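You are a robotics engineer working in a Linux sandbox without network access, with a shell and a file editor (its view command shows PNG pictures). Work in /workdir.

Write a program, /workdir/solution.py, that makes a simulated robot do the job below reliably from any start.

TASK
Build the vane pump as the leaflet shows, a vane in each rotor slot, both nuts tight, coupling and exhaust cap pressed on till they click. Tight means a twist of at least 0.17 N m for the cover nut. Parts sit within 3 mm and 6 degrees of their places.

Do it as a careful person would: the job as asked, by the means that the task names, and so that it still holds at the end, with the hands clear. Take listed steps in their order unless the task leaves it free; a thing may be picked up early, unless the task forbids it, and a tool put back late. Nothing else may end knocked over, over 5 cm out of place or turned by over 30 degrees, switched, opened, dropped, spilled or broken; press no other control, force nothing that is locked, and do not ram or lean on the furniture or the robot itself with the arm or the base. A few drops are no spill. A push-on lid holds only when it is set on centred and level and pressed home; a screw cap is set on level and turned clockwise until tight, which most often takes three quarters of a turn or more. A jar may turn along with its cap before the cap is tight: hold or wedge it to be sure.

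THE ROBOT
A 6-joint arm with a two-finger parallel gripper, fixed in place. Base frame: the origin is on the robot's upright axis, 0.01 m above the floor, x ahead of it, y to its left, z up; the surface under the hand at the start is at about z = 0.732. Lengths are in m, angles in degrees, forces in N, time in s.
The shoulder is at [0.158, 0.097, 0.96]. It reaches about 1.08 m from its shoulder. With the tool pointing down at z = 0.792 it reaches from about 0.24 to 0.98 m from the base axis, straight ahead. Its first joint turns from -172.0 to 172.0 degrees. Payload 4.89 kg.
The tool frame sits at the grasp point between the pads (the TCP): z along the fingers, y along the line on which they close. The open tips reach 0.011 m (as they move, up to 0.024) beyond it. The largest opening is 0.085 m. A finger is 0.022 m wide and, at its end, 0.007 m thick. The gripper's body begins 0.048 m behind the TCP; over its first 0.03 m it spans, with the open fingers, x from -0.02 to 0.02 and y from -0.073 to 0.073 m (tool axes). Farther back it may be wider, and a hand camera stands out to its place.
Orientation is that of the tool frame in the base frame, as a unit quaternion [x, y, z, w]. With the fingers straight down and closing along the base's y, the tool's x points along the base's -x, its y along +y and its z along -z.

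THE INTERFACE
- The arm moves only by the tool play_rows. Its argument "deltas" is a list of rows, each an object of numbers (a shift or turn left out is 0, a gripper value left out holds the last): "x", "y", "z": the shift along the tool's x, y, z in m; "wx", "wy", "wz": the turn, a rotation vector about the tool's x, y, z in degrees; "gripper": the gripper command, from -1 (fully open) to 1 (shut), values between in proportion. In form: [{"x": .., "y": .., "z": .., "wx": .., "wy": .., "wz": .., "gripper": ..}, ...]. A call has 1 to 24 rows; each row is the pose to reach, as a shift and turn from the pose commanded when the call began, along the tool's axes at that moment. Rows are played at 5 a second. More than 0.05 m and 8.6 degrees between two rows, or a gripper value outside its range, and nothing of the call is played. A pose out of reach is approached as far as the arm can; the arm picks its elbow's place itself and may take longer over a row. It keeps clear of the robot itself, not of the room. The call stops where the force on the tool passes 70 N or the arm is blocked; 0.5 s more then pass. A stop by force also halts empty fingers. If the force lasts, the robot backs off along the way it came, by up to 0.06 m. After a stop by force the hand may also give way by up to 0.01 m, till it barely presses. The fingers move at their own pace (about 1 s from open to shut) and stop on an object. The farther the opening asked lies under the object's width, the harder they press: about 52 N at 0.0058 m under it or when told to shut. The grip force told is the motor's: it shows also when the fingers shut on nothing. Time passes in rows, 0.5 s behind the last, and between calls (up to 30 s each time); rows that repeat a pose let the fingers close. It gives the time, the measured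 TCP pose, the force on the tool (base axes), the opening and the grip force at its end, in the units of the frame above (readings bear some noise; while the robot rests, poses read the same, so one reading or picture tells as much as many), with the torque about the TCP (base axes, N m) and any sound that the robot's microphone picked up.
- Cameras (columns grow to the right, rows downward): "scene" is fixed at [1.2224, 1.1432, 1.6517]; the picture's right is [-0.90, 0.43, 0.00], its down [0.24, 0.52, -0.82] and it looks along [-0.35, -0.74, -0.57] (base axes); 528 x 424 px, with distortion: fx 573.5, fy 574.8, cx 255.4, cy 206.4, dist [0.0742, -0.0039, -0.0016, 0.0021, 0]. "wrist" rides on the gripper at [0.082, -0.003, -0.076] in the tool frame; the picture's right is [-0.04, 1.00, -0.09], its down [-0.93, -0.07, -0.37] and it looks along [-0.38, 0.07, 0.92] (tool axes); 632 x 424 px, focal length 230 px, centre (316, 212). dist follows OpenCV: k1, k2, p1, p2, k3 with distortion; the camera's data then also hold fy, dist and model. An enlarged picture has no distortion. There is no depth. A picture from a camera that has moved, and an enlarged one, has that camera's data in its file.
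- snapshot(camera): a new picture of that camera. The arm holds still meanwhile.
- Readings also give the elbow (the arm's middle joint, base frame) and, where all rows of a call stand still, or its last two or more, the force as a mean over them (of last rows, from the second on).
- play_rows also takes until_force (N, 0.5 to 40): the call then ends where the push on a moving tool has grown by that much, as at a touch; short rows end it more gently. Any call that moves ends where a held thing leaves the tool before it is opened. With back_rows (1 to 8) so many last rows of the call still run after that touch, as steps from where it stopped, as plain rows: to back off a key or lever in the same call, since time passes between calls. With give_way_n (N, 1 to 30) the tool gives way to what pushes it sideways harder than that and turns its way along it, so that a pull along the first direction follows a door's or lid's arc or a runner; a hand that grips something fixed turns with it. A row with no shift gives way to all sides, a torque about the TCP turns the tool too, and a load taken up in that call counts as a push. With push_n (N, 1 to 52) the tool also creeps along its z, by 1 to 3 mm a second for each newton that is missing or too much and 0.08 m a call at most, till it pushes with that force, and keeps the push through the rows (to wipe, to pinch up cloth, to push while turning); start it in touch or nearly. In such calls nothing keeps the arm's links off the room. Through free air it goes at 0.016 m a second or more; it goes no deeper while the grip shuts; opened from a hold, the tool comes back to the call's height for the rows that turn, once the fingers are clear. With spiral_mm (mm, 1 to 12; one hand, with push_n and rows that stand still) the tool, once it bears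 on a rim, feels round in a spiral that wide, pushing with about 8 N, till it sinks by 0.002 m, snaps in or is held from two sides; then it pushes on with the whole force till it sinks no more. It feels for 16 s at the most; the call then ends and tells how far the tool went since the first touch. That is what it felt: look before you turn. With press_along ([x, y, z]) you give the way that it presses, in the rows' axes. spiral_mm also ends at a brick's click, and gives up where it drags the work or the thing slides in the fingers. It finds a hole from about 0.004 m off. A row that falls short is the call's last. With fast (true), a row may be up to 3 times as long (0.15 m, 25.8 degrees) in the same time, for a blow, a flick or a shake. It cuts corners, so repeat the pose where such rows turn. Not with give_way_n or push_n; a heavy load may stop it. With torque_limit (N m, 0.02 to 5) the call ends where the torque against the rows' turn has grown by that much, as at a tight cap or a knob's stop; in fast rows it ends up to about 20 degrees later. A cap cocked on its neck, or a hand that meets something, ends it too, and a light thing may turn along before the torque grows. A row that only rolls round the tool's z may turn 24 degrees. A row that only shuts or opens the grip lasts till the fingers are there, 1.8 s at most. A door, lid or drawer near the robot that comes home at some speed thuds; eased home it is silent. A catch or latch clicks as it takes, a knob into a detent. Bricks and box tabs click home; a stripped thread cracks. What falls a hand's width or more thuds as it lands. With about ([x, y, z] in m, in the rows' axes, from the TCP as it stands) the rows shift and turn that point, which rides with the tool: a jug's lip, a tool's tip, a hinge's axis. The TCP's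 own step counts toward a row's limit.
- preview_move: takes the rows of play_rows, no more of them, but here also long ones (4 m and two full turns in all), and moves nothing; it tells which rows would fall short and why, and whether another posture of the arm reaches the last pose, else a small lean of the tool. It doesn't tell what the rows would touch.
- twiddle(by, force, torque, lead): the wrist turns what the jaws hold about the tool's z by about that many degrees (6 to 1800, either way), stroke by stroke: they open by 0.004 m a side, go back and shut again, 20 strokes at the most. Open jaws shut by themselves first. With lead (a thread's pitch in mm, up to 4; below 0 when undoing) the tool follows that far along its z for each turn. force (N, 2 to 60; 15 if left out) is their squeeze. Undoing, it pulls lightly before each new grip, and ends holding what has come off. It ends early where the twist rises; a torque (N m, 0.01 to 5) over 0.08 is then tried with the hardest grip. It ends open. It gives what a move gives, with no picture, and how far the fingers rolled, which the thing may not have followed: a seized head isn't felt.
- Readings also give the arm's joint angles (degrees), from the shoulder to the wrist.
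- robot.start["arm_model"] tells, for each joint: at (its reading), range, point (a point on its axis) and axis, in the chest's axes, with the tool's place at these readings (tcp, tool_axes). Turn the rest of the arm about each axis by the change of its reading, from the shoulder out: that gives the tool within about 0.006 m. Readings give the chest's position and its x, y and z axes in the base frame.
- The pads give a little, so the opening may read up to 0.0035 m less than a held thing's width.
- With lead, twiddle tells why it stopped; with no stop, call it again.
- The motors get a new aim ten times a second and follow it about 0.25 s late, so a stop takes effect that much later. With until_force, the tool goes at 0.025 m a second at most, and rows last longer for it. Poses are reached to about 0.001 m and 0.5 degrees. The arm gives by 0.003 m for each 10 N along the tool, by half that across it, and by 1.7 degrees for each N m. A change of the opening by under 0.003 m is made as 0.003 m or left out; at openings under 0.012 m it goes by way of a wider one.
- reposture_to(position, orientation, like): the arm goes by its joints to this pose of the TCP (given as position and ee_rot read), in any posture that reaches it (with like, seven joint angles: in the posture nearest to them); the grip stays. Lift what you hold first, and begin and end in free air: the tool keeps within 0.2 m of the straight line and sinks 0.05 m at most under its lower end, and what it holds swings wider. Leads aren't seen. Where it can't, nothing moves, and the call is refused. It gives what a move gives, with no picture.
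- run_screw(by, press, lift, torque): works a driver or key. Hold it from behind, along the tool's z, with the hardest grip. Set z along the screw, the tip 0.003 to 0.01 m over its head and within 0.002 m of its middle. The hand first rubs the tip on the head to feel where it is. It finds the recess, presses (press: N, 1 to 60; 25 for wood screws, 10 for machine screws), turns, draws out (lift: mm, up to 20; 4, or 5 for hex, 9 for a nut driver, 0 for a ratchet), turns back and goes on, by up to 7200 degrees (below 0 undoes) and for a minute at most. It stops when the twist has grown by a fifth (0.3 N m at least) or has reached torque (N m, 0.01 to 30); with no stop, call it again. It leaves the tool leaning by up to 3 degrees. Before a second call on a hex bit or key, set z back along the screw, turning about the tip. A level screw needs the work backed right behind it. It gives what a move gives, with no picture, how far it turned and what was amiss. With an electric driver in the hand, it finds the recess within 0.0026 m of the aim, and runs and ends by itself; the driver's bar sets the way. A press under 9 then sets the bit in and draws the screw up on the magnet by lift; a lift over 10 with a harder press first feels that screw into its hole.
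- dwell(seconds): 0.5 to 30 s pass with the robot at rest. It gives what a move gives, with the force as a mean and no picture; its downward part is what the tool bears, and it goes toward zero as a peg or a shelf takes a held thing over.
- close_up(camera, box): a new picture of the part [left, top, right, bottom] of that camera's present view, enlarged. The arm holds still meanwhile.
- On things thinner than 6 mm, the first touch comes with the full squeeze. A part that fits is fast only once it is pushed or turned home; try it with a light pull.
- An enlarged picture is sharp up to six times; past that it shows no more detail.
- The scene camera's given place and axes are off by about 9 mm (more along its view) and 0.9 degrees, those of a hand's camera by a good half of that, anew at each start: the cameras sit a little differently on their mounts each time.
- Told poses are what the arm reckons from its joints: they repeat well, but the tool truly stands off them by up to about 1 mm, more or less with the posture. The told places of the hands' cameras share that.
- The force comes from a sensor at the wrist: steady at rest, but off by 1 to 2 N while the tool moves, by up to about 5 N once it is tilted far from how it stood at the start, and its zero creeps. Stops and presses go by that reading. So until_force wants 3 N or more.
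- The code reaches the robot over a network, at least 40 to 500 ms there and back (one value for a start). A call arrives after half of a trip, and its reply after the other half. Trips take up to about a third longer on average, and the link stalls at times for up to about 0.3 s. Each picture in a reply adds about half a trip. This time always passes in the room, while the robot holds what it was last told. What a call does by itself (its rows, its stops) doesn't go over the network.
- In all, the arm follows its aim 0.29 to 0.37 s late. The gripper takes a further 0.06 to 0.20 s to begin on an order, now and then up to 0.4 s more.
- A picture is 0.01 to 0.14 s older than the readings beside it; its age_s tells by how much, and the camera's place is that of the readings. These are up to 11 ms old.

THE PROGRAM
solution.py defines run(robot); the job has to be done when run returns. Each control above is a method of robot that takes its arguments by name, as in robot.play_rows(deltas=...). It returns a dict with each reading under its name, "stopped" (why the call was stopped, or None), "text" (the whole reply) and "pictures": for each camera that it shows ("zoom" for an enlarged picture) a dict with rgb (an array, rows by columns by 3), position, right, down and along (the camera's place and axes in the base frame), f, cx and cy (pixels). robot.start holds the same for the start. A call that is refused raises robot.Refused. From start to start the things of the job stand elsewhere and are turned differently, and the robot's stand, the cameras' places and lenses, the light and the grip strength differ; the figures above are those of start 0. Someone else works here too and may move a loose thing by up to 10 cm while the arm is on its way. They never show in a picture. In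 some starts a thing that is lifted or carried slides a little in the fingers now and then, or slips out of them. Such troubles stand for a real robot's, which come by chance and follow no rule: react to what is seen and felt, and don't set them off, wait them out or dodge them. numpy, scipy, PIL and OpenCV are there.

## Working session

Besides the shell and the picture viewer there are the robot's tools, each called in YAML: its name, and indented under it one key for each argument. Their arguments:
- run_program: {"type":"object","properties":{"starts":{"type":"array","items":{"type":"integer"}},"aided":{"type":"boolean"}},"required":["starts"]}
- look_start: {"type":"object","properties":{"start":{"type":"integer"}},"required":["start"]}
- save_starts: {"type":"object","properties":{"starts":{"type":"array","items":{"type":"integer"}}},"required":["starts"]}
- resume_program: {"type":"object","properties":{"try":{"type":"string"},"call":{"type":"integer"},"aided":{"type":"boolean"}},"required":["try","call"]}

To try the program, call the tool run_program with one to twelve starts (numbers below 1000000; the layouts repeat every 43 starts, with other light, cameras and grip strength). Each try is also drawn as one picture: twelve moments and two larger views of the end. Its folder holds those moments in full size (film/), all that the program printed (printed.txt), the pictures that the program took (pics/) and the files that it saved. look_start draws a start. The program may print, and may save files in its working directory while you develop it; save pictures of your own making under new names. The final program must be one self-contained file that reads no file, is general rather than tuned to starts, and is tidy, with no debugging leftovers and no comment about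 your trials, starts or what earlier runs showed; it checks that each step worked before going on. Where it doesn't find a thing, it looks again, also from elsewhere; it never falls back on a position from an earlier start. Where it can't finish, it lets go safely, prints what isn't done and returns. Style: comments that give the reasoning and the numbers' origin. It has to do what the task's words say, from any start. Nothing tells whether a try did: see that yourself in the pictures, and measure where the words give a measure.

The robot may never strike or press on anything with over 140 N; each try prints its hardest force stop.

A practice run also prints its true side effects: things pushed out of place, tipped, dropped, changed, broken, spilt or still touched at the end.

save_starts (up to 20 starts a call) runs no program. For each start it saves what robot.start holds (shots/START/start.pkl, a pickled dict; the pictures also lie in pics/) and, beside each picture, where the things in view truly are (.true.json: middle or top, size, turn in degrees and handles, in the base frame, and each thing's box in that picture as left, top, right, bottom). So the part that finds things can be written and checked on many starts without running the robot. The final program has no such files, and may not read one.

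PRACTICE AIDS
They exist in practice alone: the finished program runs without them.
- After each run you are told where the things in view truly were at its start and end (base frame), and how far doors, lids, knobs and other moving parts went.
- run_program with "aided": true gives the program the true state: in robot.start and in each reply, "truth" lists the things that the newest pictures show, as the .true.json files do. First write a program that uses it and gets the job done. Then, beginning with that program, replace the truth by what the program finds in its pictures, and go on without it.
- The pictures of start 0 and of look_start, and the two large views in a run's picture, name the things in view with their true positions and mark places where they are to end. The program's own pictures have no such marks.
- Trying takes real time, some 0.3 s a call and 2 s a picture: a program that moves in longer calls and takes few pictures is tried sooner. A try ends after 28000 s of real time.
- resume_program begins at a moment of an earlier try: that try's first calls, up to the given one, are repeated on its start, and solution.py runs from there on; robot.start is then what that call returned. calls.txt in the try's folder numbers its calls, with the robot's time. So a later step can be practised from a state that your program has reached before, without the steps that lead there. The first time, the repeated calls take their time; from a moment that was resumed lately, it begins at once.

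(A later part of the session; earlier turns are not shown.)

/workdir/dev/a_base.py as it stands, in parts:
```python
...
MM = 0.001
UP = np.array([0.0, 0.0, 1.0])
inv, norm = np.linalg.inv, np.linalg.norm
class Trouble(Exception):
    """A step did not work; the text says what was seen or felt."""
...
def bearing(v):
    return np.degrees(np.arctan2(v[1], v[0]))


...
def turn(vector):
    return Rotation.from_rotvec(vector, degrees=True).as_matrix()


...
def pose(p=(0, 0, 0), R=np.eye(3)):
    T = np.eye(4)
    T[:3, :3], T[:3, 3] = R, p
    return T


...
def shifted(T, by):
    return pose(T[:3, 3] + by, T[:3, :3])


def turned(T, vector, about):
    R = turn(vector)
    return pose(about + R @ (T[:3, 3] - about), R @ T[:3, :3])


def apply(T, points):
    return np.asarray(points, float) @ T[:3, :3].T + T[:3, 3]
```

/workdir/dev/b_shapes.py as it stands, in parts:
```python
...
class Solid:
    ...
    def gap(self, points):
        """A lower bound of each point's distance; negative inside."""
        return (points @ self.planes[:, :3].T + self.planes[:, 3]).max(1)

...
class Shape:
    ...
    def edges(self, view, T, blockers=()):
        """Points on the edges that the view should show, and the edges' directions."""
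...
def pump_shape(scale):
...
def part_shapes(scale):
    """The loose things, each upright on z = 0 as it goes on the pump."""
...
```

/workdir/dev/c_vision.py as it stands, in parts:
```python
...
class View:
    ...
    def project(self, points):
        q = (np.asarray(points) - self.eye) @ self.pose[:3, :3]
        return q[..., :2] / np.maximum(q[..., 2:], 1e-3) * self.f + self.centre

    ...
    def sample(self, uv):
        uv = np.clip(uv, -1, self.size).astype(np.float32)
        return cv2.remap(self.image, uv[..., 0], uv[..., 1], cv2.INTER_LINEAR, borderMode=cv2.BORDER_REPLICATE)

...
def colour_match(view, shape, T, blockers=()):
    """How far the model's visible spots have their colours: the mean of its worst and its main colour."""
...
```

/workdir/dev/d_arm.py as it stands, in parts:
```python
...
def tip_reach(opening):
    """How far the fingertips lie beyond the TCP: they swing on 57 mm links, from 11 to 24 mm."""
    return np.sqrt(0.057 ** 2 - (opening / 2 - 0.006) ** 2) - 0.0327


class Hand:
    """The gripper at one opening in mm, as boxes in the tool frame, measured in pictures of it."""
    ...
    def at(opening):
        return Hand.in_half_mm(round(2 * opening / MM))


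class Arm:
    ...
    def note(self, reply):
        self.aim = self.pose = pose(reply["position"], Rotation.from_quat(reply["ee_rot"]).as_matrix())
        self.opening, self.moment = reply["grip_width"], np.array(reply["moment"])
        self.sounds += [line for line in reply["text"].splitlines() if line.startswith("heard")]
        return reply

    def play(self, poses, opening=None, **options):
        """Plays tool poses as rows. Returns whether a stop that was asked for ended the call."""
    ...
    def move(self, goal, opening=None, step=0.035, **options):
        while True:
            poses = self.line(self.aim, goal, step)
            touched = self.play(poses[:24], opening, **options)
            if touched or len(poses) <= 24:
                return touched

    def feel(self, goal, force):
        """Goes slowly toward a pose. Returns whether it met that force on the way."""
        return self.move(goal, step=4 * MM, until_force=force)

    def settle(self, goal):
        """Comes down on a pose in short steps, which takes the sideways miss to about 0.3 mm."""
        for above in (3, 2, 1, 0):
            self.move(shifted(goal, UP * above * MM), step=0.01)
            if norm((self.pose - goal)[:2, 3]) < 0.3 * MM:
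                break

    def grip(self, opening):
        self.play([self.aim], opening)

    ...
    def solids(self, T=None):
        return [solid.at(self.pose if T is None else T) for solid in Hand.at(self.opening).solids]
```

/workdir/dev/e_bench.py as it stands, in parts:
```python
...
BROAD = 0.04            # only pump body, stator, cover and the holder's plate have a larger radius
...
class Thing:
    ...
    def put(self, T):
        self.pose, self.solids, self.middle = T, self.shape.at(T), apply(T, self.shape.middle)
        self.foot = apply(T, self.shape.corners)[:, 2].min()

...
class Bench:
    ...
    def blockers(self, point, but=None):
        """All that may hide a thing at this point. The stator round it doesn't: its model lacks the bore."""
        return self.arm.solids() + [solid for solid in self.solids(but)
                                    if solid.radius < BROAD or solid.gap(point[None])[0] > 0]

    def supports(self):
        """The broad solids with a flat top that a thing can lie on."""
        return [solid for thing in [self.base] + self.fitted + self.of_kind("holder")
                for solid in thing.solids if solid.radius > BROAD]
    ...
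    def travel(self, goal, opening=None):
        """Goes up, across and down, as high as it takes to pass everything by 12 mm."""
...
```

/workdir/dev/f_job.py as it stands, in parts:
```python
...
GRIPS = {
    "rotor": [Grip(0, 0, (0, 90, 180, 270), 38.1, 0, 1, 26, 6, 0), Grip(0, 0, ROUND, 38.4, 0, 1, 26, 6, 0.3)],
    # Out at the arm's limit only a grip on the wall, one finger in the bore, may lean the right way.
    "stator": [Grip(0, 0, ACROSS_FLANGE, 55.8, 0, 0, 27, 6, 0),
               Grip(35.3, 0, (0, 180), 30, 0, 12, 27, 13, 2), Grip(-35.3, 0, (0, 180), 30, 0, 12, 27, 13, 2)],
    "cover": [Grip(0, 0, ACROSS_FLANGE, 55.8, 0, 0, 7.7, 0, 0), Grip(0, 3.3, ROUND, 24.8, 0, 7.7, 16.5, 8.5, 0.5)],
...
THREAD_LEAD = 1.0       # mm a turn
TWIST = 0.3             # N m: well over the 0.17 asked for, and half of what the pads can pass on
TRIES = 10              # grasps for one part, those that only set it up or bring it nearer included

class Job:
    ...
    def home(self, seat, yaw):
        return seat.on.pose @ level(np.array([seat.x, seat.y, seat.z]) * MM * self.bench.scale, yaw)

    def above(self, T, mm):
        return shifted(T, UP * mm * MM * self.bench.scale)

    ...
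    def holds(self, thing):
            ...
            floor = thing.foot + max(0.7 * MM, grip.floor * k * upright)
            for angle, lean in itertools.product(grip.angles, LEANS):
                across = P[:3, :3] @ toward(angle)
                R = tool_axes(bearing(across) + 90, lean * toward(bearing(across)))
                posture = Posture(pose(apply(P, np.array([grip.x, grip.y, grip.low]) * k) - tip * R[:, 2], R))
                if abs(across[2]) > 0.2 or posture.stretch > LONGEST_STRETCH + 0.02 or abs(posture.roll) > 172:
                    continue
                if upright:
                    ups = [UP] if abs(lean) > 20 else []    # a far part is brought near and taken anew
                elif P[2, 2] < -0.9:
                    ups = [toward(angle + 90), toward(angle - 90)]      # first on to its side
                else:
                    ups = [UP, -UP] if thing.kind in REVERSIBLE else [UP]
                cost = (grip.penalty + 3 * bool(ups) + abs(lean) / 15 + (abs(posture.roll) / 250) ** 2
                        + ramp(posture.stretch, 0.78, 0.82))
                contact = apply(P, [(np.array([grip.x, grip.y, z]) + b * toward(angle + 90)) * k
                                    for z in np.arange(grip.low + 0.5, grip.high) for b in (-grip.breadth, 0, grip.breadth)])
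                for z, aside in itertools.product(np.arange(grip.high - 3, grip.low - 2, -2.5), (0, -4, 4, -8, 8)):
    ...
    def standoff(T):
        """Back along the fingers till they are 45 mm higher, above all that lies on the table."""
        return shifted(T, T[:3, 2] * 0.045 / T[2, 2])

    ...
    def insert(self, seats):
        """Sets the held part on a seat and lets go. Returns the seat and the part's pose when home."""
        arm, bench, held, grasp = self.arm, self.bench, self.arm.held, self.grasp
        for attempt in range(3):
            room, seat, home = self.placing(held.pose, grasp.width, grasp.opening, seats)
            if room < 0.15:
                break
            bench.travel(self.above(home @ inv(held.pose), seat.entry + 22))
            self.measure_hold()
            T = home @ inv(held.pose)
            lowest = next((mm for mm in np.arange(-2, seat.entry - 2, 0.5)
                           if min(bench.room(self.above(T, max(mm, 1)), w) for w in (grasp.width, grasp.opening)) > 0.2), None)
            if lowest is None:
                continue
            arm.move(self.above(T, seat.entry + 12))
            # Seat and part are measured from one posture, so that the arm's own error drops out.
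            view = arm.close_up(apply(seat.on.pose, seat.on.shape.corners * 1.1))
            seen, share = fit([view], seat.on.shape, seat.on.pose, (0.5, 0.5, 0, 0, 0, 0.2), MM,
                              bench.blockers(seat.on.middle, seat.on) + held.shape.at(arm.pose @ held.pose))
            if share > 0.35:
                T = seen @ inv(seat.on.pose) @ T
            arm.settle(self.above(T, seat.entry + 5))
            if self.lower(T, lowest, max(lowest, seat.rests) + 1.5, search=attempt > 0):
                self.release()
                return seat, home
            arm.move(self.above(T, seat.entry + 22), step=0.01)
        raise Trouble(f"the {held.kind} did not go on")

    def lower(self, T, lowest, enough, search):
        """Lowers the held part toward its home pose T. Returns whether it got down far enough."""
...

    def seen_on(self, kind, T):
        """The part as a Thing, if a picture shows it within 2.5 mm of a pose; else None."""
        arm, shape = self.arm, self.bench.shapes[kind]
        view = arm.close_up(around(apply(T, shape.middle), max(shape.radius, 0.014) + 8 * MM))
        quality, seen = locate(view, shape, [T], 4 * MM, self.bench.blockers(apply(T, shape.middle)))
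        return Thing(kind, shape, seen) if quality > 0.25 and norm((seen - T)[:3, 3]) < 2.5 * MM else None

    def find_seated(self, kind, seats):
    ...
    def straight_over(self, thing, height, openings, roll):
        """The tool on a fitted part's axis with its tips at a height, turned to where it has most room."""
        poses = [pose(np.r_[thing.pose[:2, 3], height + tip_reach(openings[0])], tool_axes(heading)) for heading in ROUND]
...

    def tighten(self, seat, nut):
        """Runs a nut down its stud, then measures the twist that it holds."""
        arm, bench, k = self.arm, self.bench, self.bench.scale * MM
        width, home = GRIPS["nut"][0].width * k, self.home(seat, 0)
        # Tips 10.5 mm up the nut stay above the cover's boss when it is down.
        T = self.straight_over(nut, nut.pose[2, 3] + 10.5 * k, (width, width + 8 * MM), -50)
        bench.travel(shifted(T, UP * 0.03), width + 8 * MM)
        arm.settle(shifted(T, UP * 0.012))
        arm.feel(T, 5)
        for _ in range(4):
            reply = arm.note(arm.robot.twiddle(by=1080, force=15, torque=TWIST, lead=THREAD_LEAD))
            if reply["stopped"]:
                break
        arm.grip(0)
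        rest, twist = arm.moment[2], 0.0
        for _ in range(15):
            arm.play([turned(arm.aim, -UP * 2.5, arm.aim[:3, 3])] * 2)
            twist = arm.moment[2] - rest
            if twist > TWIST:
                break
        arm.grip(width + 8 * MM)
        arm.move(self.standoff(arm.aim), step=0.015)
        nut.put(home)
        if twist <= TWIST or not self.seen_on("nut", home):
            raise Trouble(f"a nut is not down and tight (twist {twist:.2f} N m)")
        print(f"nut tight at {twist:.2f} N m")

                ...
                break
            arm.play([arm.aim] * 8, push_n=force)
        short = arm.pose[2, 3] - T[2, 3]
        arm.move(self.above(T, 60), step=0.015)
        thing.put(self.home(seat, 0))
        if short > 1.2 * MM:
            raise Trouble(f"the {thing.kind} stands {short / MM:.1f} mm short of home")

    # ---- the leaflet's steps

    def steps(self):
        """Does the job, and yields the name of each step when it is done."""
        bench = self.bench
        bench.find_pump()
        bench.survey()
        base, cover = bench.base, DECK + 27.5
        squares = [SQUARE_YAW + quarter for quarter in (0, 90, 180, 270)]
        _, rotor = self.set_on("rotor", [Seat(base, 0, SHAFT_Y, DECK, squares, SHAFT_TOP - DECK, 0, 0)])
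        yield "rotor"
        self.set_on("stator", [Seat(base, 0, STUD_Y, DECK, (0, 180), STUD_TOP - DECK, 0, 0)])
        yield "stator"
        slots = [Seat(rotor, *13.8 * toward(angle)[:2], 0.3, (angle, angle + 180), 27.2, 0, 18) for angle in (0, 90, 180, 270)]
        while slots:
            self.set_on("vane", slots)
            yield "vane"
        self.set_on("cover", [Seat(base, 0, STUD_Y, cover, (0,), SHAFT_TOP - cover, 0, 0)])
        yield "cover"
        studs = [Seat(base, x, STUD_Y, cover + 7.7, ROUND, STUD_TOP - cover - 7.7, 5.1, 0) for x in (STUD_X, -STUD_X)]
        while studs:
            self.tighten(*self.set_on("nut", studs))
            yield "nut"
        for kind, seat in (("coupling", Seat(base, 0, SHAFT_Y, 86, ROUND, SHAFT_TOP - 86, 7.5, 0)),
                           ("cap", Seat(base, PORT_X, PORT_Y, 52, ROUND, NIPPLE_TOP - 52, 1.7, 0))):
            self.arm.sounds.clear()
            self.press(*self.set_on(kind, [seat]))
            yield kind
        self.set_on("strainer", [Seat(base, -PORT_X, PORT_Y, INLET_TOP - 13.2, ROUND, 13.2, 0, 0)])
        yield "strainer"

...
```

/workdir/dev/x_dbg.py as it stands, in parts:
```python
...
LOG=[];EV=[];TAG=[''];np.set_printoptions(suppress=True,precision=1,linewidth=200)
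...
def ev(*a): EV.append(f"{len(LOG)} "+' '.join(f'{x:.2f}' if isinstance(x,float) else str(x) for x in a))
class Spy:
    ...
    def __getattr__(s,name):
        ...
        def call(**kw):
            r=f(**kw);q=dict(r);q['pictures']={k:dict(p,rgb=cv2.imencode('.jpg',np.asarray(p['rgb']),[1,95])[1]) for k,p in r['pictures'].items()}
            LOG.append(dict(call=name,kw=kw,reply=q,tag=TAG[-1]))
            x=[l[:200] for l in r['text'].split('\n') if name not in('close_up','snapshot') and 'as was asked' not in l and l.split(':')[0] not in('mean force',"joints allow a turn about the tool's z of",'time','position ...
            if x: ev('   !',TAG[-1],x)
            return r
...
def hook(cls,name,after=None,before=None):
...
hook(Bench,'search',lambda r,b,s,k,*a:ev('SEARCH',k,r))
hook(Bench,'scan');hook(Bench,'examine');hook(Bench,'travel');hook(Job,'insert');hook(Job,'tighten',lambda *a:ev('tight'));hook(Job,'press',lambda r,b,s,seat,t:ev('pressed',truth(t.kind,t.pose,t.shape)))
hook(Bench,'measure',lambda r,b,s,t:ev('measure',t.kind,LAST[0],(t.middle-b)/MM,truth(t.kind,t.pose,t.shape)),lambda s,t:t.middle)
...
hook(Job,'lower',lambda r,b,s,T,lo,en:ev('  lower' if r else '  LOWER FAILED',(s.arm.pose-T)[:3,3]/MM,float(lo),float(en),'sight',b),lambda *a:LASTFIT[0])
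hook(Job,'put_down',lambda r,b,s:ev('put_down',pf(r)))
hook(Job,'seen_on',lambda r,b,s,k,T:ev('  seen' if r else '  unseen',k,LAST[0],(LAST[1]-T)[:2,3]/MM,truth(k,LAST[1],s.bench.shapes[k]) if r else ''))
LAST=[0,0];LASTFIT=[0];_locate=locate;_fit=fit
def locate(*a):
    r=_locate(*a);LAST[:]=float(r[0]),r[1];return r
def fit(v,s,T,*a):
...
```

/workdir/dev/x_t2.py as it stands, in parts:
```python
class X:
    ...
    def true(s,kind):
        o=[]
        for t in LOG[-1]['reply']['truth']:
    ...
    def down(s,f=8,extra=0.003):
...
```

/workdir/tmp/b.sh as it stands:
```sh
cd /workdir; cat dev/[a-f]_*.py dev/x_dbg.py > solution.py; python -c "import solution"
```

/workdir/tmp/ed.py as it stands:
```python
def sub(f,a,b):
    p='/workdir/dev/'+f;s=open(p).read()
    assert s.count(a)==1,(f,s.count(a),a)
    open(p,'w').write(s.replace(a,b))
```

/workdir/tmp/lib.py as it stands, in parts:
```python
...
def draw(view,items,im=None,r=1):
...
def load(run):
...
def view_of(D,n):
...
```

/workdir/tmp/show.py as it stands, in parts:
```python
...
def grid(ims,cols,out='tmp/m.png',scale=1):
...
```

View /workdir/tmp/m.png

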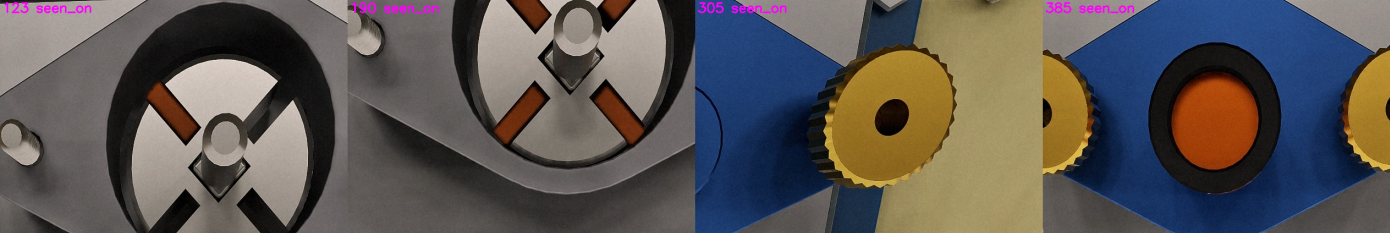

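```bash
cd /workdir && cat > tmp/e1.py <<'EOF'
from ed import sub
sub('x_dbg.py','''not in('mean force',''','''not in('stops so far','strokes','mean force',''')
sub('d_arm.py','''        self.opening, self.moment = reply["grip_width"], np.array(reply["moment"])
''','''        self.opening, self.push, self.twist = reply["grip_width"], reply["contact_force"][2], reply["moment"][2]
''')
sub('e_bench.py','''        """All that may hide a thing at this point. The stator round it doesn't: its model lacks the bore."""
        return self.arm.solids() + [solid for solid in self.solids(but)
                                    if solid.radius < BROAD or solid.gap(point[None])[0] > 0]
''','''        """All that may hide a thing at this point.

        The stator's model lacks the bore, so it is sunk a little to show the top of a thing inside it.
        """
        return self.arm.solids() + [solid.at(pose(-UP * 1.2 * MM)) if solid.radius > BROAD and solid.gap(point[None]) < 0
                                    else solid for solid in self.solids(but)]
''')
sub('f_job.py','''                    ups = [UP] if abs(lean) > 20 else []    # a far part is brought near and taken anew
''','''                    # A far part is brought near and taken anew. A nut has to turn in the hand's axis.
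                    ups = [UP] if abs(lean) > (0 if thing.kind == "nut" else 20) else []
''')
sub('f_job.py','''            if self.lower(T, lowest, max(lowest, seat.rests) + 1.5, search=attempt > 0):
''','''            if (self.catch_thread(T) if held.kind == "nut" else
                    self.lower(T, lowest, max(lowest, seat.rests) + 1.5, search=attempt > 0)):
''')
sub('f_job.py','''    def seen_on(self, kind, T):''','''    def catch_thread(self, T):
        """Feels the held nut on to its stud and gives it a quarter turn. Returns whether it then bears a light pull.

        It may slip on by as little as 1 mm, so its height alone would not tell.
        """
        arm = self.arm
        if not arm.feel(T, 4):
            return False
        arm.play([arm.aim] * 4, push_n=8, spiral_mm=2.5)
        axis = apply(arm.pose, arm.held.middle)
        arm.play([turned(arm.aim, -UP * angle, axis) for angle in np.arange(7.5, 91, 7.5)], push_n=4)
        return arm.feel(shifted(arm.aim, UP * 7 * MM), 11)

    def seen_on(self, kind, T):''')
sub('f_job.py','''        return Thing(kind, shape, seen) if quality > 0.25 and norm((seen - T)[:3, 3]) < 2.5 * MM else None
''','''        if quality > 0.25 and norm((seen - T)[:3, 3]) < 3 * MM:
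            return Thing(kind, shape, pose(T[:3, 3], seen[:3, :3]))     # its guide centres it, but leaves it play to turn
        return None
''')
sub('f_job.py','within 2.5 mm of a pose','within 3 mm of a pose')
s=open('/workdir/dev/f_job.py').read()
a=s.index('    def tighten(self');b=s.index("    # ---- the leaflet's steps")
s=s[:a]+'''    def touch_top(self, seat, thing):
        """Sets the shut fingertips on a seated part. Returns the pose that they have when it is home."""
        T = self.straight_over(thing, self.home(seat, 0)[2, 3] + thing.shape.height, (0, 0), 0)
        self.bench.travel(self.above(T, seat.rests + 20), 0)
        self.arm.feel(self.above(T, -2), 4)
        return T

    def run_down(self, nut):
        """Turns a nut till the twist rises. Returns the twist that it then holds in the hardest grip."""
        arm, k = self.arm, self.bench.scale * MM
        width = GRIPS["nut"][0].width * k
        # Tips 8 mm up the nut stay clear of the cover's boss when it is down.
        T = self.straight_over(nut, nut.pose[2, 3] + 8 * k, (width, width + 8 * MM), -50)
        self.bench.travel(shifted(T, UP * 0.03), width + 8 * MM)
        arm.settle(shifted(T, UP * 0.015))
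        arm.feel(T, 5)
        for _ in range(4):      # it takes 5 to 7 turns
            if arm.note(arm.robot.twiddle(by=1080, force=15, torque=TWIST, lead=THREAD_LEAD))["stopped"]:
                break
        arm.grip(0)
        slack, twist = arm.twist, 0.0
        for _ in range(15):
            arm.play([turned(arm.aim, -UP * 2.5, arm.aim[:3, 3])] * 2)
            twist = max(twist, arm.twist - slack)
            if twist > TWIST:
                break
        arm.grip(width + 8 * MM)
        arm.move(self.standoff(arm.aim), step=0.015)
        return twist

    def tighten(self, seat, nut):
        """Runs a nut down its stud, and checks both its twist and that it is down on the cover."""
        for _ in range(3):
            twist = self.run_down(nut)
            T = self.touch_top(seat, nut)
            proud = self.arm.pose[2, 3] - T[2, 3]
            self.arm.move(self.above(T, 50), step=0.015)
            nut.put(shifted(self.home(seat, 0), UP * max(proud, 0)))
            if twist > LEAST_TWIST and abs(proud) < HOME:
                print(f"A nut is tight, at {twist:.2f} N m.")
                return
        raise Trouble(f"a nut holds {twist:.2f} N m and stands {proud / MM:.1f} mm over the cover")

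    def press(self, seat, thing):
        """Presses a push fit home with the shut fingertips; in the grip it would slide before it clicks."""
        arm, slack = self.arm, self.arm.push
        T = self.touch_top(seat, thing)
        # The arm gives 3 mm for 10 N, so the push grows by 7 N a step and can't overshoot at the click.
        for _ in range(16):
            proud = arm.pose[2, 3] - T[2, 3]
            clicked = any("snap" in sound or "click" in sound for sound in arm.sounds)
            if arm.push - slack > (20 if clicked and proud < HOME / 2 else HARDEST_PUSH) or proud < -HOME:
                break
            arm.play([shifted(arm.aim, -UP * 2 * MM)])
        arm.move(self.above(T, 70), step=0.015)
        thing.put(self.home(seat, 0))
        if abs(proud) > HOME:
            raise Trouble(f"the {thing.kind} stands {proud / MM:.1f} mm off its place")
        print(f"The {thing.kind} " + ("clicked home." if clicked else "is home, though no click was heard."))

'''+s[b:]
open('/workdir/dev/f_job.py','w').write(s)
sub('f_job.py','''TWIST = 0.3             # N m: well over the 0.17 asked for, and half of what the pads can pass on
''','''TWIST = 0.3             # N m aimed at; the pads slip on the knurl at 0.3 to 0.6
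LEAST_TWIST = 0.22      # N m: the 0.17 asked for, and the sensor's noise
HARDEST_PUSH = 54       # N: push fits take up to 45, and the arm stops at 70
HOME = 1.5 * MM         # heights are felt to about 0.5 mm
''')
sub('f_job.py','STUD_TOP - cover - 7.7, 5.1, 0)','STUD_TOP - cover - 7.7, 6, 0)')
sub('x_dbg.py',"hook(Job,'put_down'","hook(Job,'catch_thread',lambda r,b,s,T:ev('  thread' if r else '  THREAD FAILED',(s.arm.pose-T)[:3,3]/MM,'sight',b),lambda *a:LASTFIT[0])\nhook(Job,'touch_top',lambda r,b,s,*a:ev('  top',float((s.arm.pose-r)[2,3]/MM)))\nhook(Job,'put_down'")
sub('x_dbg.py',"ev('pressed',","ev('pressed',LOG[-2]['reply']['contact_force'],float((LOG[-2]['reply']['position'][2]-tip_reach(0)-t.pose[2,3]-t.shape.height)/MM),")
sub('x_dbg.py',"lambda r,b,s,k,T:ev('  seen'","lambda r,b,s,k,T:LAST[0]>0.03 and ev('  seen'")
EOF
cd tmp && python e1.py && cd .. && sh tmp/b.sh && python - <<'EOF'
import sys; sys.path[:0]=['tmp']
from lib import *
D=load('019_start2');S=part_shapes(D['s']);B=pump_shape(D['s']).at(D['B'])
F=[Thing(k,S[k],T) for k,T in D['fitted']]
v=view_of(D,190);t=F[5]
bl=B+F[0].solids+[F[1].solids[0].at(pose(-UP*1.2*MM))]
q,T=locate(v,t.shape,[t.pose],4*MM,bl);print(q,colour_match(v,t.shape,T,bl),v.table,v.sample(v.project(apply(T,[[0,0,.027]]))[None]))
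EOF
```

```text
0.7916666666666666 1.0 [95.38 85.84 64.86] [[[108.03  44.3   12.46]]]
```

run_program:
  starts: [2,1,0,12]
  aided: true

```text
start 2: the program ran to its end; ended at 987 s after 397 calls; force stops 0; side effects: none; picture: runs/020_start2/film.png
truly, at the start (base frame, m): slotted rotor middle [0.54, -0.064, 0.764], turned -12.0 degrees; iron stator middle [0.597, -0.108, 0.764], turned 22.0 degrees; pump cover middle [0.888, 0.284, 0.759], turned -167.0 degrees; pump vane middle [0.662, 0.205, 0.772], turned -164.0 degrees; pump vane middle [0.67, 0.228, 0.772], turned -175.0 degrees; pump vane middle [0.705, 0.206, 0.772], turned 170.0 degrees; pump vane middle [0.729, 0.209, 0.772], turned 177.0 degrees; inlet strainer middle [0.442, -0.016, 0.762], turned 114.0 degrees; cover nut middle [0.636, 0.123, 0.76], turned -146.0 degrees; cover nut middle [0.582, 0.105, 0.76], turned -113.0 degrees; drive coupling middle [0.677, -0.009, 0.762], turned -36.0 degrees; exhaust cap middle [0.849, 0.132, 0.761], turned 172.0 degrees; vane holder middle [0.701, 0.217, 0.759], turned 1.0 degrees
truly, at the end (base frame, m): iron stator middle [0.721, 0.1, 0.805], turned 43.0 degrees; pump cover middle [0.721, 0.1, 0.827], turned -137.0 degrees; inlet strainer middle [0.788, 0.079, 0.812], turned 129.0 degrees; cover nut middle [0.692, 0.073, 0.837], turned -15.0 degrees; cover nut middle [0.75, 0.128, 0.837], turned 12.0 degrees; drive coupling middle [0.723, 0.098, 0.848], turned -67.0 degrees; exhaust cap middle [0.74, 0.033, 0.813], turned 125.0 degrees; vane holder middle [0.701, 0.217, 0.759], turned 1.0 degrees
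the cover is not where it was seen; looking for it
A nut is tight, at 0.30 N m.
A nut is tight, at 0.34 N m.
The coupling clicked home.
The cap clicked home.
The pump is built.
real 795 cpu 27

start 1: the program ran to its end; ended at 899 s after 385 calls; force stops 0; side effects: none; picture: runs/020_start1/film.png
truly, at the start (base frame, m): slotted rotor middle [0.627, 0.064, 0.757], turned 91.0 degrees; iron stator middle [0.712, -0.209, 0.757], turned 101.0 degrees; pump cover middle [0.661, 0.376, 0.752], turned 99.0 degrees; pump vane middle [0.816, 0.29, 0.765], turned 83.0 degrees; pump vane middle [0.807, 0.273, 0.765], turned 75.0 degrees; pump vane middle [0.791, 0.251, 0.765], turned 63.0 degrees; pump vane middle [0.802, 0.212, 0.765], turned 52.0 degrees; inlet strainer middle [0.599, -0.111, 0.755], turned -175.0 degrees; cover nut middle [0.761, -0.096, 0.753], turned 174.0 degrees; cover nut middle [0.834, -0.075, 0.753], turned -33.0 degrees; drive coupling middle [0.879, 0.149, 0.755], turned 94.0 degrees; exhaust cap middle [0.676, 0.066, 0.754], turned -153.0 degrees
truly, at the end (base frame, m): iron stator middle [0.747, 0.056, 0.799], turned 86.0 degrees; pump cover middle [0.747, 0.056, 0.821], turned -94.0 degrees; inlet strainer middle [0.599, -0.111, 0.755], turned -175.0 degrees; cover nut middle [0.744, 0.016, 0.831], turned -134.0 degrees; cover nut middle [0.75, 0.096, 0.831], turned 19.0 degrees; drive coupling middle [0.895, 0.124, 0.756], turned -174.0 degrees; exhaust cap middle [0.676, 0.066, 0.754], turned -153.0 degrees; vane holder middle [0.803, 0.256, 0.752], turned -105.0 degrees
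A nut is tight, at 0.34 N m.
A nut is tight, at 0.37 N m.
the fingers have no room round the coupling; looking for it
the fingers have no room round the coupling; looking for it
the fingers have no room round the coupling; looking for it
the fingers have no room round the coupling; looking for it
the fingers have no room round the coupling; looking for it
the fingers have no room round the coupling; looking for it
the fingers have no room round the coupling; looking for it
the fingers have no room round the coupling; looking for it
the fingers have no room round the coupling; looking for it
Stopped: the coupling could not be fitted.
Not fitted: coupling, cap, strainer.
real 746 cpu 49

start 0: the program ran to its end; ended at 905 s after 406 calls; force stops 0; side effects: none; picture: runs/020_start0/film.png
truly, at the start (base frame, m): slotted rotor middle [0.633, -0.197, 0.746], turned -68.0 degrees; iron stator middle [1.013, 0.274, 0.746], turned 25.0 degrees; pump cover middle [0.889, 0.395, 0.741], turned 116.0 degrees; pump vane middle [0.668, -0.008, 0.754], turned -115.0 degrees; pump vane middle [0.656, -0.037, 0.754], turned 58.0 degrees; pump vane middle [0.639, -0.051, 0.754], turned 66.0 degrees; pump vane middle [0.638, -0.08, 0.754], turned 46.0 degrees; inlet strainer middle [0.508, 0.118, 0.744], turned -142.0 degrees; cover nut middle [0.847, 0.077, 0.742], turned -65.0 degrees; cover nut middle [0.755, 0.309, 0.742], turned -106.0 degrees; drive coupling middle [0.478, 0.031, 0.744], turned -133.0 degrees; exhaust cap middle [0.696, -0.144, 0.743], turned 155.0 degrees; leaflet middle [0.788, -0.238, 0.871], turned 47.0 degrees; vane holder middle [0.646, -0.035, 0.741], turned -114.0 degrees
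truly, at the end (base frame, m): iron stator middle [0.744, 0.128, 0.787], turned 47.0 degrees; pump cover middle [0.745, 0.128, 0.81], turned -133.0 degrees; inlet strainer middle [0.814, 0.11, 0.795], turned -140.0 degrees; cover nut middle [0.717, 0.099, 0.82], turned -69.0 degrees; cover nut middle [0.772, 0.158, 0.82], turned -165.0 degrees; drive coupling middle [0.747, 0.126, 0.831], turned -117.0 degrees; exhaust cap middle [0.768, 0.061, 0.796], turned -175.0 degrees; vane holder middle [0.646, -0.035, 0.741], turned -114.0 degrees
A nut is tight, at 0.37 N m.
A nut is tight, at 0.33 N m.
The coupling clicked home.
The cap clicked home.
The pump is built.
real 752 cpu 31

start 12: the program ran to its end; ended at 712 s after 383 calls; force stops 0; side effects: none; picture: runs/020_start12/film.png
truly, at the start (base frame, m): slotted rotor middle [0.717, 0.054, 0.746], turned -91.0 degrees; iron stator middle [0.912, 0.195, 0.746], turned -142.0 degrees; pump cover middle [1.07, 0.296, 0.741], turned -170.0 degrees; pump vane middle [0.717, -0.041, 0.753], turned -164.0 degrees; pump vane middle [0.685, -0.046, 0.753], turned 37.0 degrees; pump vane middle [0.659, -0.065, 0.753], turned 20.0 degrees; pump vane middle [0.635, -0.061, 0.753], turned 20.0 degrees; inlet strainer middle [0.696, -0.213, 0.744], turned 3.0 degrees; cover nut middle [0.687, -0.147, 0.742], turned -106.0 degrees; cover nut middle [0.975, 0.012, 0.742], turned 84.0 degrees; drive coupling middle [0.673, 0.073, 0.744], turned 153.0 degrees; exhaust cap middle [0.851, -0.1, 0.743], turned -119.0 degrees; vane holder middle [0.682, -0.043, 0.741], turned -160.0 degrees
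truly, at the end (base frame, m): slotted rotor middle [0.841, 0.062, 0.785], turned -92.0 degrees; iron stator middle [0.839, 0.064, 0.785], turned -137.0 degrees; pump cover middle [1.043, 0.285, 0.741], turned 174.0 degrees; inlet strainer middle [0.696, -0.213, 0.744], turned 3.0 degrees; cover nut middle [0.687, -0.147, 0.742], turned -106.0 degrees; cover nut middle [0.975, 0.012, 0.742], turned 84.0 degrees; drive coupling middle [0.673, 0.073, 0.744], turned 153.0 degrees; exhaust cap middle [0.851, -0.1, 0.743], turned -119.0 degrees; vane holder middle [0.682, -0.044, 0.741], turned -160.0 degrees
Stopped: the cover could not be fitted.
Not fitted: cover, nut, nut, coupling, cap, strainer.
real 508 cpu 34
```

```bash
cd /workdir; grep -v "reject" runs/020_start1/events.txt | cut -c1-170 | awk '/measure nut/{f=1} f' | head -48; echo; grep -v "reject" runs/020_start12/events.txt | cut -c1-170 | awk '/measure cover/{f=1} f' | head -20; echo; grep -v "reject\|admit" runs/020_start0/events.txt | cut -c1-150 | grep -v "vane\|rolled"
```

```text
208 measure nut 0.62 [-1.6  0.2  0. ] err[ 0.4  0.5 -0.7] yaw0 tilt0/0
214 picked nut cost 1.17 lean 0 direct True w 24.10 H [ 0.2 -0.1 20.9]
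218   hold [-0.4  0.2 -0.2] [ 0.  -0.1  0. ] err[ 0.1 -0.2 -0.6] yaw0 tilt0/0
223    ! catch_thread ['the tool went since the first touch: [-0.0001, 0.0, -0.0001]', 'stopped in row 4: it sank and bears again, or is held from two sides; the commande
225   thread [-0.1 -0.1  6.3] sight 0.89 [0.3 0.2]
230   seen nut 0.51 [-0.4 -0.6] err[-0.6 -0.1 -1. ] yaw0 tilt0/0
237    ! tighten ['fingers rolled: 1080.0']
238    ! tighten ['fingers rolled: 920.0']
239    ! tighten ['fingers rolled: 8.0', 'stopped: the twist at the wrist rose to the torque asked for']
247   top 0.87
248 tight
251 measure nut 0.55 [-1.3  0.8  0. ] err[-0.1  0.2 -0.7] yaw-0 tilt0/0
259 picked nut cost 1.17 lean 0 direct True w 24.10 H [-0.4 -0.1 21. ]
261   hold [-0.5  0.2  0.5] [ 0.2 -0.8 -1.4] err[ 0.7 -0.2 -1.4] yaw-0 tilt1/0
269    ! catch_thread ['the tool went since the first touch: [-0.0003, -0.0002, -0.0002]', 'stopped in row 4: it sank and bears again, or is held from two sides; the comm
271   thread [0.4 0.1 5.5] sight 0.90 [-0.2  0. ]
275   seen nut 0.64 [-0.7 -0.5] err[ 0.1 -0.8 -1. ] yaw-0 tilt0/0
279    ! tighten ['fingers rolled: 1080.0']
280    ! tighten ['fingers rolled: 930.0']
281    ! tighten ['fingers rolled: 7.0', 'stopped: the twist at the wrist rose to the torque asked for']
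287   top 0.97
288 tight
290 measure coupling 0.95 [-2.1  0.1  0. ] err[ 0.3  0.5 -0.8] yaw0 tilt0/0
295 picked coupling cost 0.78 lean 0 direct True w 26.40 H [-0.  -0.1 17.3]
298   hold [2.4 0.3 3.9] [  0.1 -31.2   1.4] err[-2.5  0.7 -4.4] yaw0 tilt31/0
302   lower [1.6 0.2 7.9] -2.00 9.00 sight 0.81 [-0.  0.]
311   admit coupling 0.66 [-78. 119.  13.] err[-0.9  0.7 -0.3] yaw-0 tilt90/90
311 SEARCH coupling True
311 RAISE pick the fingers have no room round the coupling
320   admit coupling 0.64 [-78. 119.  13.] err[-0.8  1.2 -0.3] yaw-0 tilt90/90
320 SEARCH coupling True
320 RAISE pick the fingers have no room round the coupling
329   admit coupling 0.63 [-78. 119.  13.] err[-0.5  1.3 -0.3] yaw-0 tilt90/90
329 SEARCH coupling True
329 RAISE pick the fingers have no room round the coupling
338   admit coupling 0.65 [-78. 119.  13.] err[-0.6  1.4 -0.3] yaw-0 tilt90/90
338 SEARCH coupling True
338 RAISE pick the fingers have no room round the coupling
347   admit coupling 0.61 [-78. 119.  13.] err[-0.3  1.  -0.3] yaw-0 tilt90/90
347 SEARCH coupling True
347 RAISE pick the fingers have no room round the coupling
356   admit coupling 0.63 [-78. 119.  13.] err[-0.5  1.3 -0.3] yaw-0 tilt90/90
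356 SEARCH coupling True
356 RAISE pick the fingers have no room round the coupling
365   admit coupling 0.66 [-78. 119.  13.] err[-0.5  1.1 -0.3] yaw-0 tilt90/90
365 SEARCH coupling True
365 RAISE pick the fingers have no room round the coupling
374   admit coupling 0.66 [-78. 119.  13.] err[-0.4  1.1 -0.3] yaw-0 tilt90/90

207 measure cover 0.39 [ 0.3 -0.9  0. ] err[ 2.   0.6 -0.6] yaw1 tilt0/0
215 picked cover cost 10.20 lean 42 direct False w 24.10 H [10.3  3.2 25.6]
217   hold [ 0.2 -0.1 -2. ] [-0.3 -0.2 -0.4] err[-0.5  0.5  0.9] yaw-0 tilt0/0
221 put_down [-300.  -40.    3.]
224   admit cover 0.89 [-301.  -39.    8.] err[ 1.3  0.6 -0.6] yaw0 tilt0/0
224 SEARCH cover True
226 measure cover 0.44 [ 1.1 -0.9  0. ] err[ 2.4 -0.3 -0.6] yaw0 tilt0/0
234 picked cover cost 8.13 lean 35 direct False w 53.60 H [ 6.6  0.  15.8]
236   hold [ 0.2 -0.2 -2.6] [ 0.  -0.1 -0.2] err[-0.1  0.4  1.2] yaw0 tilt0/0
240 put_down [-300.  -40.    3.]
243   admit cover 0.90 [-301.  -40.    8.] err[ 1.3  1.1 -0.6] yaw-0 tilt0/0
243 SEARCH cover True
245 measure cover 0.46 [ 1.4 -0.8  0. ] err[ 2.7  0.3 -0.6] yaw-0 tilt0/0
253 picked cover cost 8.14 lean 35 direct False w 53.60 H [ 5.8  0.  15.8]
255   hold [ 0.9 -0.  -2.7] [-0.  -0.1  0. ] err[ 0.9 -0.   1.4] yaw1 tilt0/0
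259 put_down [-300.  -40.    3.]
262   admit cover 0.88 [-301.  -39.    8.] err[ 0.8  1.  -0.6] yaw1 tilt0/0
262 SEARCH cover True
264 measure cover 0.45 [ 1.3 -0.8  0. ] err[ 2.2  0.2 -0.6] yaw1 tilt0/0
269 picked cover cost 8.15 lean 35 direct False w 53.60 H [ 6.3 -0.  15.4]

25 pump [761.7 111.  732.8] -132.44 1.02
61 survey missing {} leaflets 2
63 measure rotor 0.74 [-0.1  0.4  0. ] err[-0.2 -0.8  0.6] yaw0 tilt0/0
71 picked rotor cost 0.80 lean 0 direct True w 38.70 H [ 0.2 -0.  15.4]
73   hold [-0.1 -0.2  0.3] [ 0.1  0.2 -0.1] err[ 0.3 -1.4  0.9] yaw0 tilt0/0
80   lower [ 0.5 -0.  -0.4] -2.00 1.50 sight 0.85 [-0.2  0.1]
85   seen rotor 0.84 [-0.8 -0.2] err[-0.9 -1.6  1.1] yaw-0 tilt0/0
87 measure stator 0.97 [ 0.2 -0.3  0. ] err[ 1.1 -0.8  0.8] yaw0 tilt0/0
94 picked stator cost 2.60 lean 20 direct True w 56.80 H [-0.7  0.  15.9]
98   hold [0.  0.1 0.1] [0.1 0.1 0. ] err[ 0.1 -1.1  0.7] yaw0 tilt0/0
102   lower [-0.3  0.5 -0.6] -2.00 1.50 sight 0.80 [0.  0.1]
106   seen stator 0.92 [-0.5 -0.4] err[-0.2 -1.5  1.3] yaw1 tilt0/0
120   hold [0. 0. 0.] [0. 0. 0.] err[-0.5 -0.9 -0.1] yaw-0 tilt0/1
124   lower [-0.  -0.4 16.3] 16.50 18.00 sight 0.79 [-0.6  0.1]
141   hold [0. 0. 0.] [0. 0. 0.] err[ 0.2 -0.5  0.1] yaw-0 tilt0/0
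148   lower [-0.1 -0.2 15.6] 15.50 17.00 sight 0.78 [-0.2  0.2]
165   hold [0. 0. 0.] [0. 0. 0.] err[ 0.1 -1.1  0.4] yaw-0 tilt0/0
172   lower [ 0.3  0.2 16.9] 16.50 18.00 sight 0.88 [-0.3 -0. ]
190   hold [0. 0. 0.] [0. 0. 0.] err[ 0.3 -0.6  1. ] yaw-0 tilt0/0
197   lower [ 0.   0.  16.3] 16.00 17.50 sight 0.86 [-0.3  0.1]
204 measure cover 0.65 [1.1 0.4 0. ] err[ 1.4 -1.5  0.2] yaw1 tilt0/0
212 picked cover cost 2.94 lean 0 direct True w 24.90 H [-2.9  0.8 24.8]
214   hold [ 0.3  0.  -1. ] [-0.2 -0.2  0.1] err[-0.3 -0.9  1.5] yaw1 tilt0/0
221   lower [0.1 0.7 0.6] -2.00 1.50 sight 0.68 [ 0.2 -0.1]
225   seen cover 0.88 [-0.2 -0.3] err[-0.8 -1.4  0.7] yaw1 tilt0/0
227 measure nut 0.75 [0.5 1.1 0. ] err[ 1.  -1.2  0.6] yaw0 tilt0/0
233 picked nut cost 1.17 lean 0 direct True w 24.40 H [ 0.1 -0.1 20.7]
235   hold [-1.   0.2  0.7] [ 0.  -1.1 -1.4] err[ 1.5 -1.  -0.1] yaw0 tilt1/1
243    ! catch_thread ['the tool went since the first touch: [0.0, 0.0001, -0.0006]']
245   thread [0.3 1.6 5.3] sight 0.80 [ 0.2 -0. ]
250   seen nut 0.62 [-0.5  0.3] err[-0.9 -1.1  0.1] yaw-0 tilt0/0
267   top 0.77
268 tight
271 measure nut 0.67 [-1.4  1.2  0. ] err[ 0.3 -1.2  0.6] yaw0 tilt0/0
276 picked nut cost 1.53 lean 0 direct True w 24.40 H [ 8.1  0.1 20.9]
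279   hold [-0.3 -0.2 -0.1] [-0.3 -0.5  1.2] err[ 0.5 -1.3  0.5] yaw-0 tilt1/0
285    ! catch_thread ['the tool went since the first touch: [-0.0002, 0.0001, 0.0001]', 'stopped in row 4: it sank and bears again, or is held from t
287   thread [-7.3 -7.9  6.5] sight 0.86 [-0.3  0.3]
291   seen nut 0.67 [-0.9  0.5] err[-0.8 -1.4  0.1] yaw-0 tilt0/0
304   top 0.67
305 tight
307 measure coupling 0.91 [-0.4  2.5 -0. ] err[-0.  -1.   0.6] yaw0 tilt0/0
315 picked coupling cost 0.78 lean 0 direct True w 26.40 H [ 0.   0.1 17.4]
318   hold [ 0.1 -0.2  0. ] [-0.   0.  -0.1] err[ 0.2 -1.3  0.8] yaw-0 tilt0/0
324   lower [0.4 0.3 6.1] -2.00 9.00 sight 0.82 [-0.2  0.3]
328   seen coupling 0.63 [-0.4 -0. ] err[-0.6 -1.4  1.9] yaw-0 tilt0/0
330   top 5.89
338    ! press ['heard: snap']
340 pressed [-5.0, -0.2, 23.2] -0.81 err[-0.2 -1.4  1.2] yaw-0 tilt0/1
342 measure cap 0.83 [-1.9  1.6  0. ] err[-0.7 -1.   0.1] yaw0 tilt0/0
351 picked cap cost 1.35 lean 0 direct True w 21.60 H [-8.5  0.  17.2]
353   hold [0.4 0.1 0.2] [ 0.   0.  -0.1] err[-0.9 -0.1  0.6] yaw0 tilt0/0
360   LOWER FAILED [-0.2  0.6 10.1] -2.00 3.20 sight 0.88 [-0.2  0.1]
363   hold [-0.3  0.1 -0.1] [ 0.  0. -0.] err[-0.7 -0.9  0.9] yaw0 tilt0/1
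370   lower [-0.2  0.5  1.6] -2.00 3.20 sight 0.86 [-0.3  0.2]
374   seen cap 0.83 [-0.9 -0.4] err[-0.9 -1.7  0.9] yaw0 tilt0/0
376   top 1.42
383    ! press ['heard: snap']
384 pressed [-7.5, 0.5, 28.7] 0.12 err[-0.  -1.3  0.2] yaw-0 tilt0/0
386 measure strainer 0.89 [0.4 2.1 0. ] err[ 0.3 -1.  -0. ] yaw-0 tilt0/0
391 picked strainer cost 1.75 lean 0 direct True w 22.40 H [ 0.6  0.1 27.8]
395   hold [-0.2 -0.3 -0.1] [-0.  -0.1  0.1] err[ 0.6 -0.8  0.7] yaw-0 tilt0/0
400   lower [0.4 0.1 0.8] -2.00 1.50 sight 0.79 [-0.  -0.3]
404   seen strainer 0.82 [-0.4 -0.9] err[-1.  -1.5 -0. ] yaw-0 tilt0/0
```

```bash
cd /workdir
python - <<'EOF'
import sys; sys.path[:0]=['tmp']
from lib import *
ims=[]
for run,n in (('020_start1',298),('020_start1',261),('020_start12',236),('020_start0',395),('020_start0',353),('020_start0',214)):
    D=load(run);S=part_shapes(D['s']);l=D['log'][n-1];v=view_of(D,n);sh=S[l['kind']]
    bl=[s.at(l['T']) for s in Hand.at(l['w']).solids]
    ims.append(draw(v,[(sh.edges(v,l['T']@l['H0'],bl)[0],(0,255,0)),(sh.edges(v,l['T']@l['H'],bl)[0],(255,0,255))]))
grid(ims,3,scale=0.85)
EOF
```

```text
(no output)
```

View /workdir/tmp/m.png

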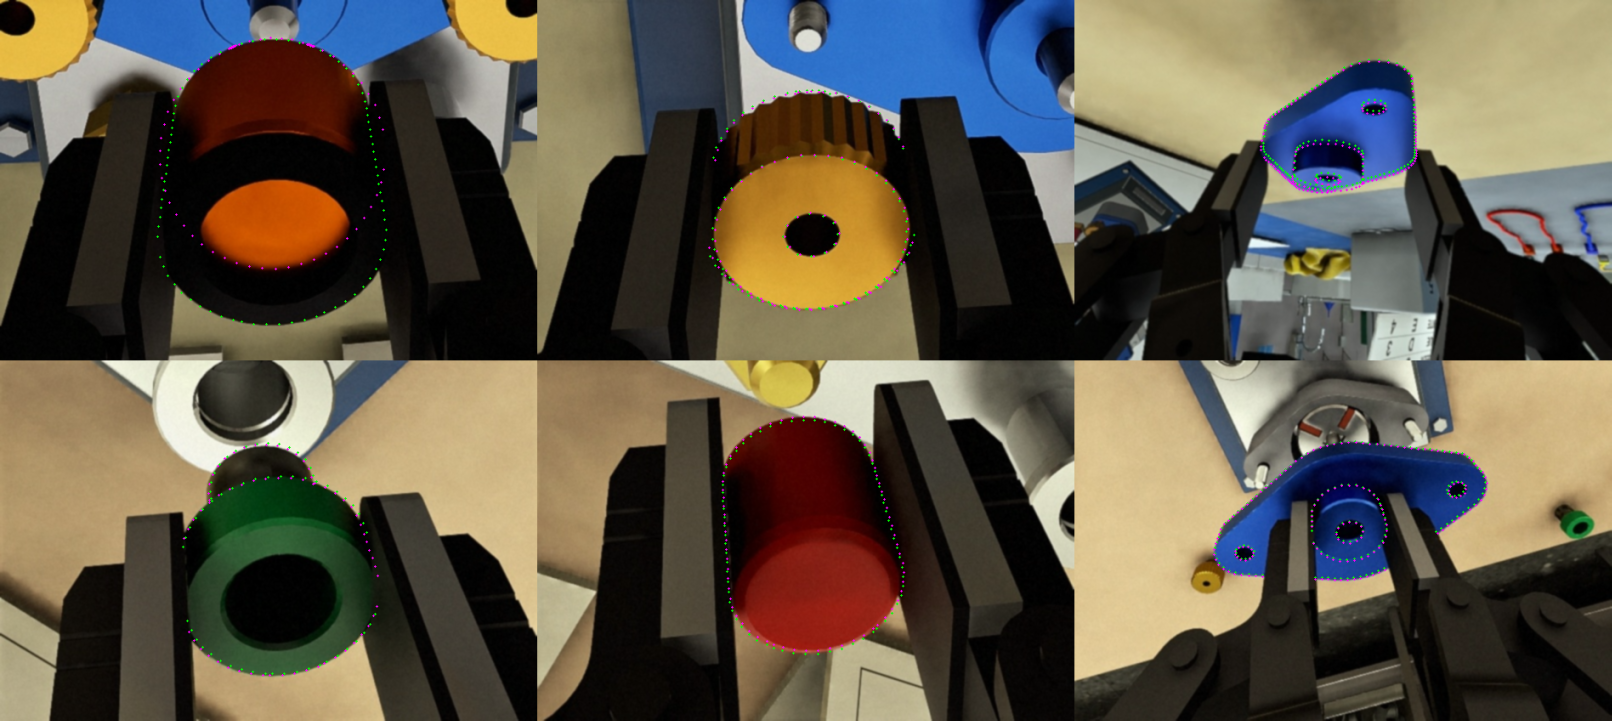

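```bash
cd /workdir && cat > tmp/t_rings.py <<'EOF'
import sys; sys.path[:0]=['tmp']
from lib import *
from scipy.ndimage import maximum_filter
rs=np.arange(2,14.5,0.1);zs=np.arange(-2,26,0.1)
acc={}
for run in sorted(glob.glob('runs/019_*')+glob.glob('runs/020_*')):
    D=load(run[5:]);S=part_shapes(D['s'])
    for n,l in enumerate(D['log'],1):
        if l.get('kind') in('nut','coupling','cap','strainer'):
            v=view_of(D,n);sh=S[l['kind']];bl=[s.at(l['T']) for s in Hand.at(l['w']).solids]
            T,q=fit([v],sh,l['T']@l['H0'],(0.1,0.5,0,0,0,0),1.5*MM,bl,l['T'][:3,:3])
            e=apply(inv(T),v.eye);a0=bearing(e)
            g=np.log(v.image+12);gy,gx=np.gradient(g,axis=(0,1));v.image=np.float32(np.minimum(np.sqrt((gx**2+gy**2).sum(2)),0.12))
            for side,(lo,hi) in dict(near=(-80,80),far=(100,260)).items():
                a=np.radians(a0+np.linspace(lo,hi,40));R,Z=np.meshgrid(rs,zs)
                P=np.stack([R.ravel()[:,None]*np.cos(a),R.ravel()[:,None]*np.sin(a),Z.ravel()[:,None]+0*a],-1)*MM*D['s']
                m=np.concatenate([v.sample(v.project(apply(T,p))).mean(1) for p in np.array_split(P,4)]).reshape(R.shape)
                acc.setdefault((l['kind'],side),[]).append(m)
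for k,ms in sorted(acc.items()):
    m=cv2.GaussianBlur(np.mean(ms,0),(0,0),1);pk=np.argwhere(m==maximum_filter(m,15));pk=sorted(pk,key=lambda p:-m[tuple(p)])[:6]
    print(k,len(ms),' '.join(f'(r{rs[j]:.1f} z{zs[i]:.1f} {m[i,j]*100:.0f})' for i,j in pk))
EOF
python tmp/t_rings.py; python - <<'EOF'
import json,glob,numpy as np
acc={}
for f in glob.glob('/workdir/shots/*/pics/*scene.true.json'):
    J=json.load(open(f));J=J if isinstance(J,list) else J.get('things',J)
    d={t['name']:t for t in J}
    if 'iron stator' not in d: continue
    for n,t in d.items(): acc.setdefault(n,[]).append(np.array(t['size'])/max(d['iron stator']['size'])*100.4)
for n,a in acc.items(): print(n,len(a),np.mean(a,0).round(2))
EOF
```

```text
('cap', 'far') 5 (r8.8 z21.3 8) (r10.3 z19.5 8) (r12.3 z-0.8 8) (r11.5 z0.7 8) (r11.2 z-1.4 7) (r9.7 z1.9 7)
('cap', 'near') 5 (r10.3 z1.7 10) (r10.3 z21.6 9) (r10.4 z19.6 9) (r12.2 z22.0 9) (r12.4 z24.1 9) (r12.4 z9.3 8)
('coupling', 'far') 5 (r8.9 z18.0 12) (r2.0 z25.6 11) (r4.4 z23.4 11) (r12.7 z23.1 10) (r3.2 z1.2 9) (r2.0 z3.7 9)
('coupling', 'near') 5 (r8.6 z22.8 12) (r12.8 z0.7 11) (r9.8 z15.9 10) (r13.1 z20.4 10) (r8.5 z14.2 10) (r7.1 z12.4 10)
('nut', 'far') 17 (r3.1 z19.3 12) (r11.3 z19.3 11) (r2.5 z0.3 9) (r2.0 z15.6 9) (r14.4 z0.9 6) (r13.9 z2.2 6)
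('nut', 'near') 17 (r3.1 z19.6 12) (r11.2 z19.4 11) (r12.0 z8.8 11) (r10.5 z6.2 11) (r10.7 z16.3 10) (r8.1 z2.6 10)
('strainer', 'far') 5 (r6.5 z21.6 11) (r3.5 z25.9 10) (r11.3 z21.8 10) (r2.0 z13.0 8) (r14.0 z7.3 7) (r12.8 z-0.7 7)
('strainer', 'near') 5 (r6.4 z21.6 11) (r11.3 z13.6 11) (r7.2 z0.7 11) (r10.8 z20.4 10) (r3.3 z-0.9 10) (r2.0 z16.0 9)
slotted rotor 40 [38.1  38.1  27.05]
iron stator 40 [100.4   55.96  27.41]
pump cover 40 [100.4   55.96  16.38]
pump vane 39 [ 4.01 11.61 27.04]
inlet strainer 40 [23.22 22.04 22.24]
cover nut 40 [24.2  24.2  19.36]
drive coupling 40 [26.07 26.07 23.22]
exhaust cap 40 [21.27 21.27 20.31]
vane holder 12 [138.69  38.62  16.39]
leaflet 8 [432.76 198.57 273.46]
```

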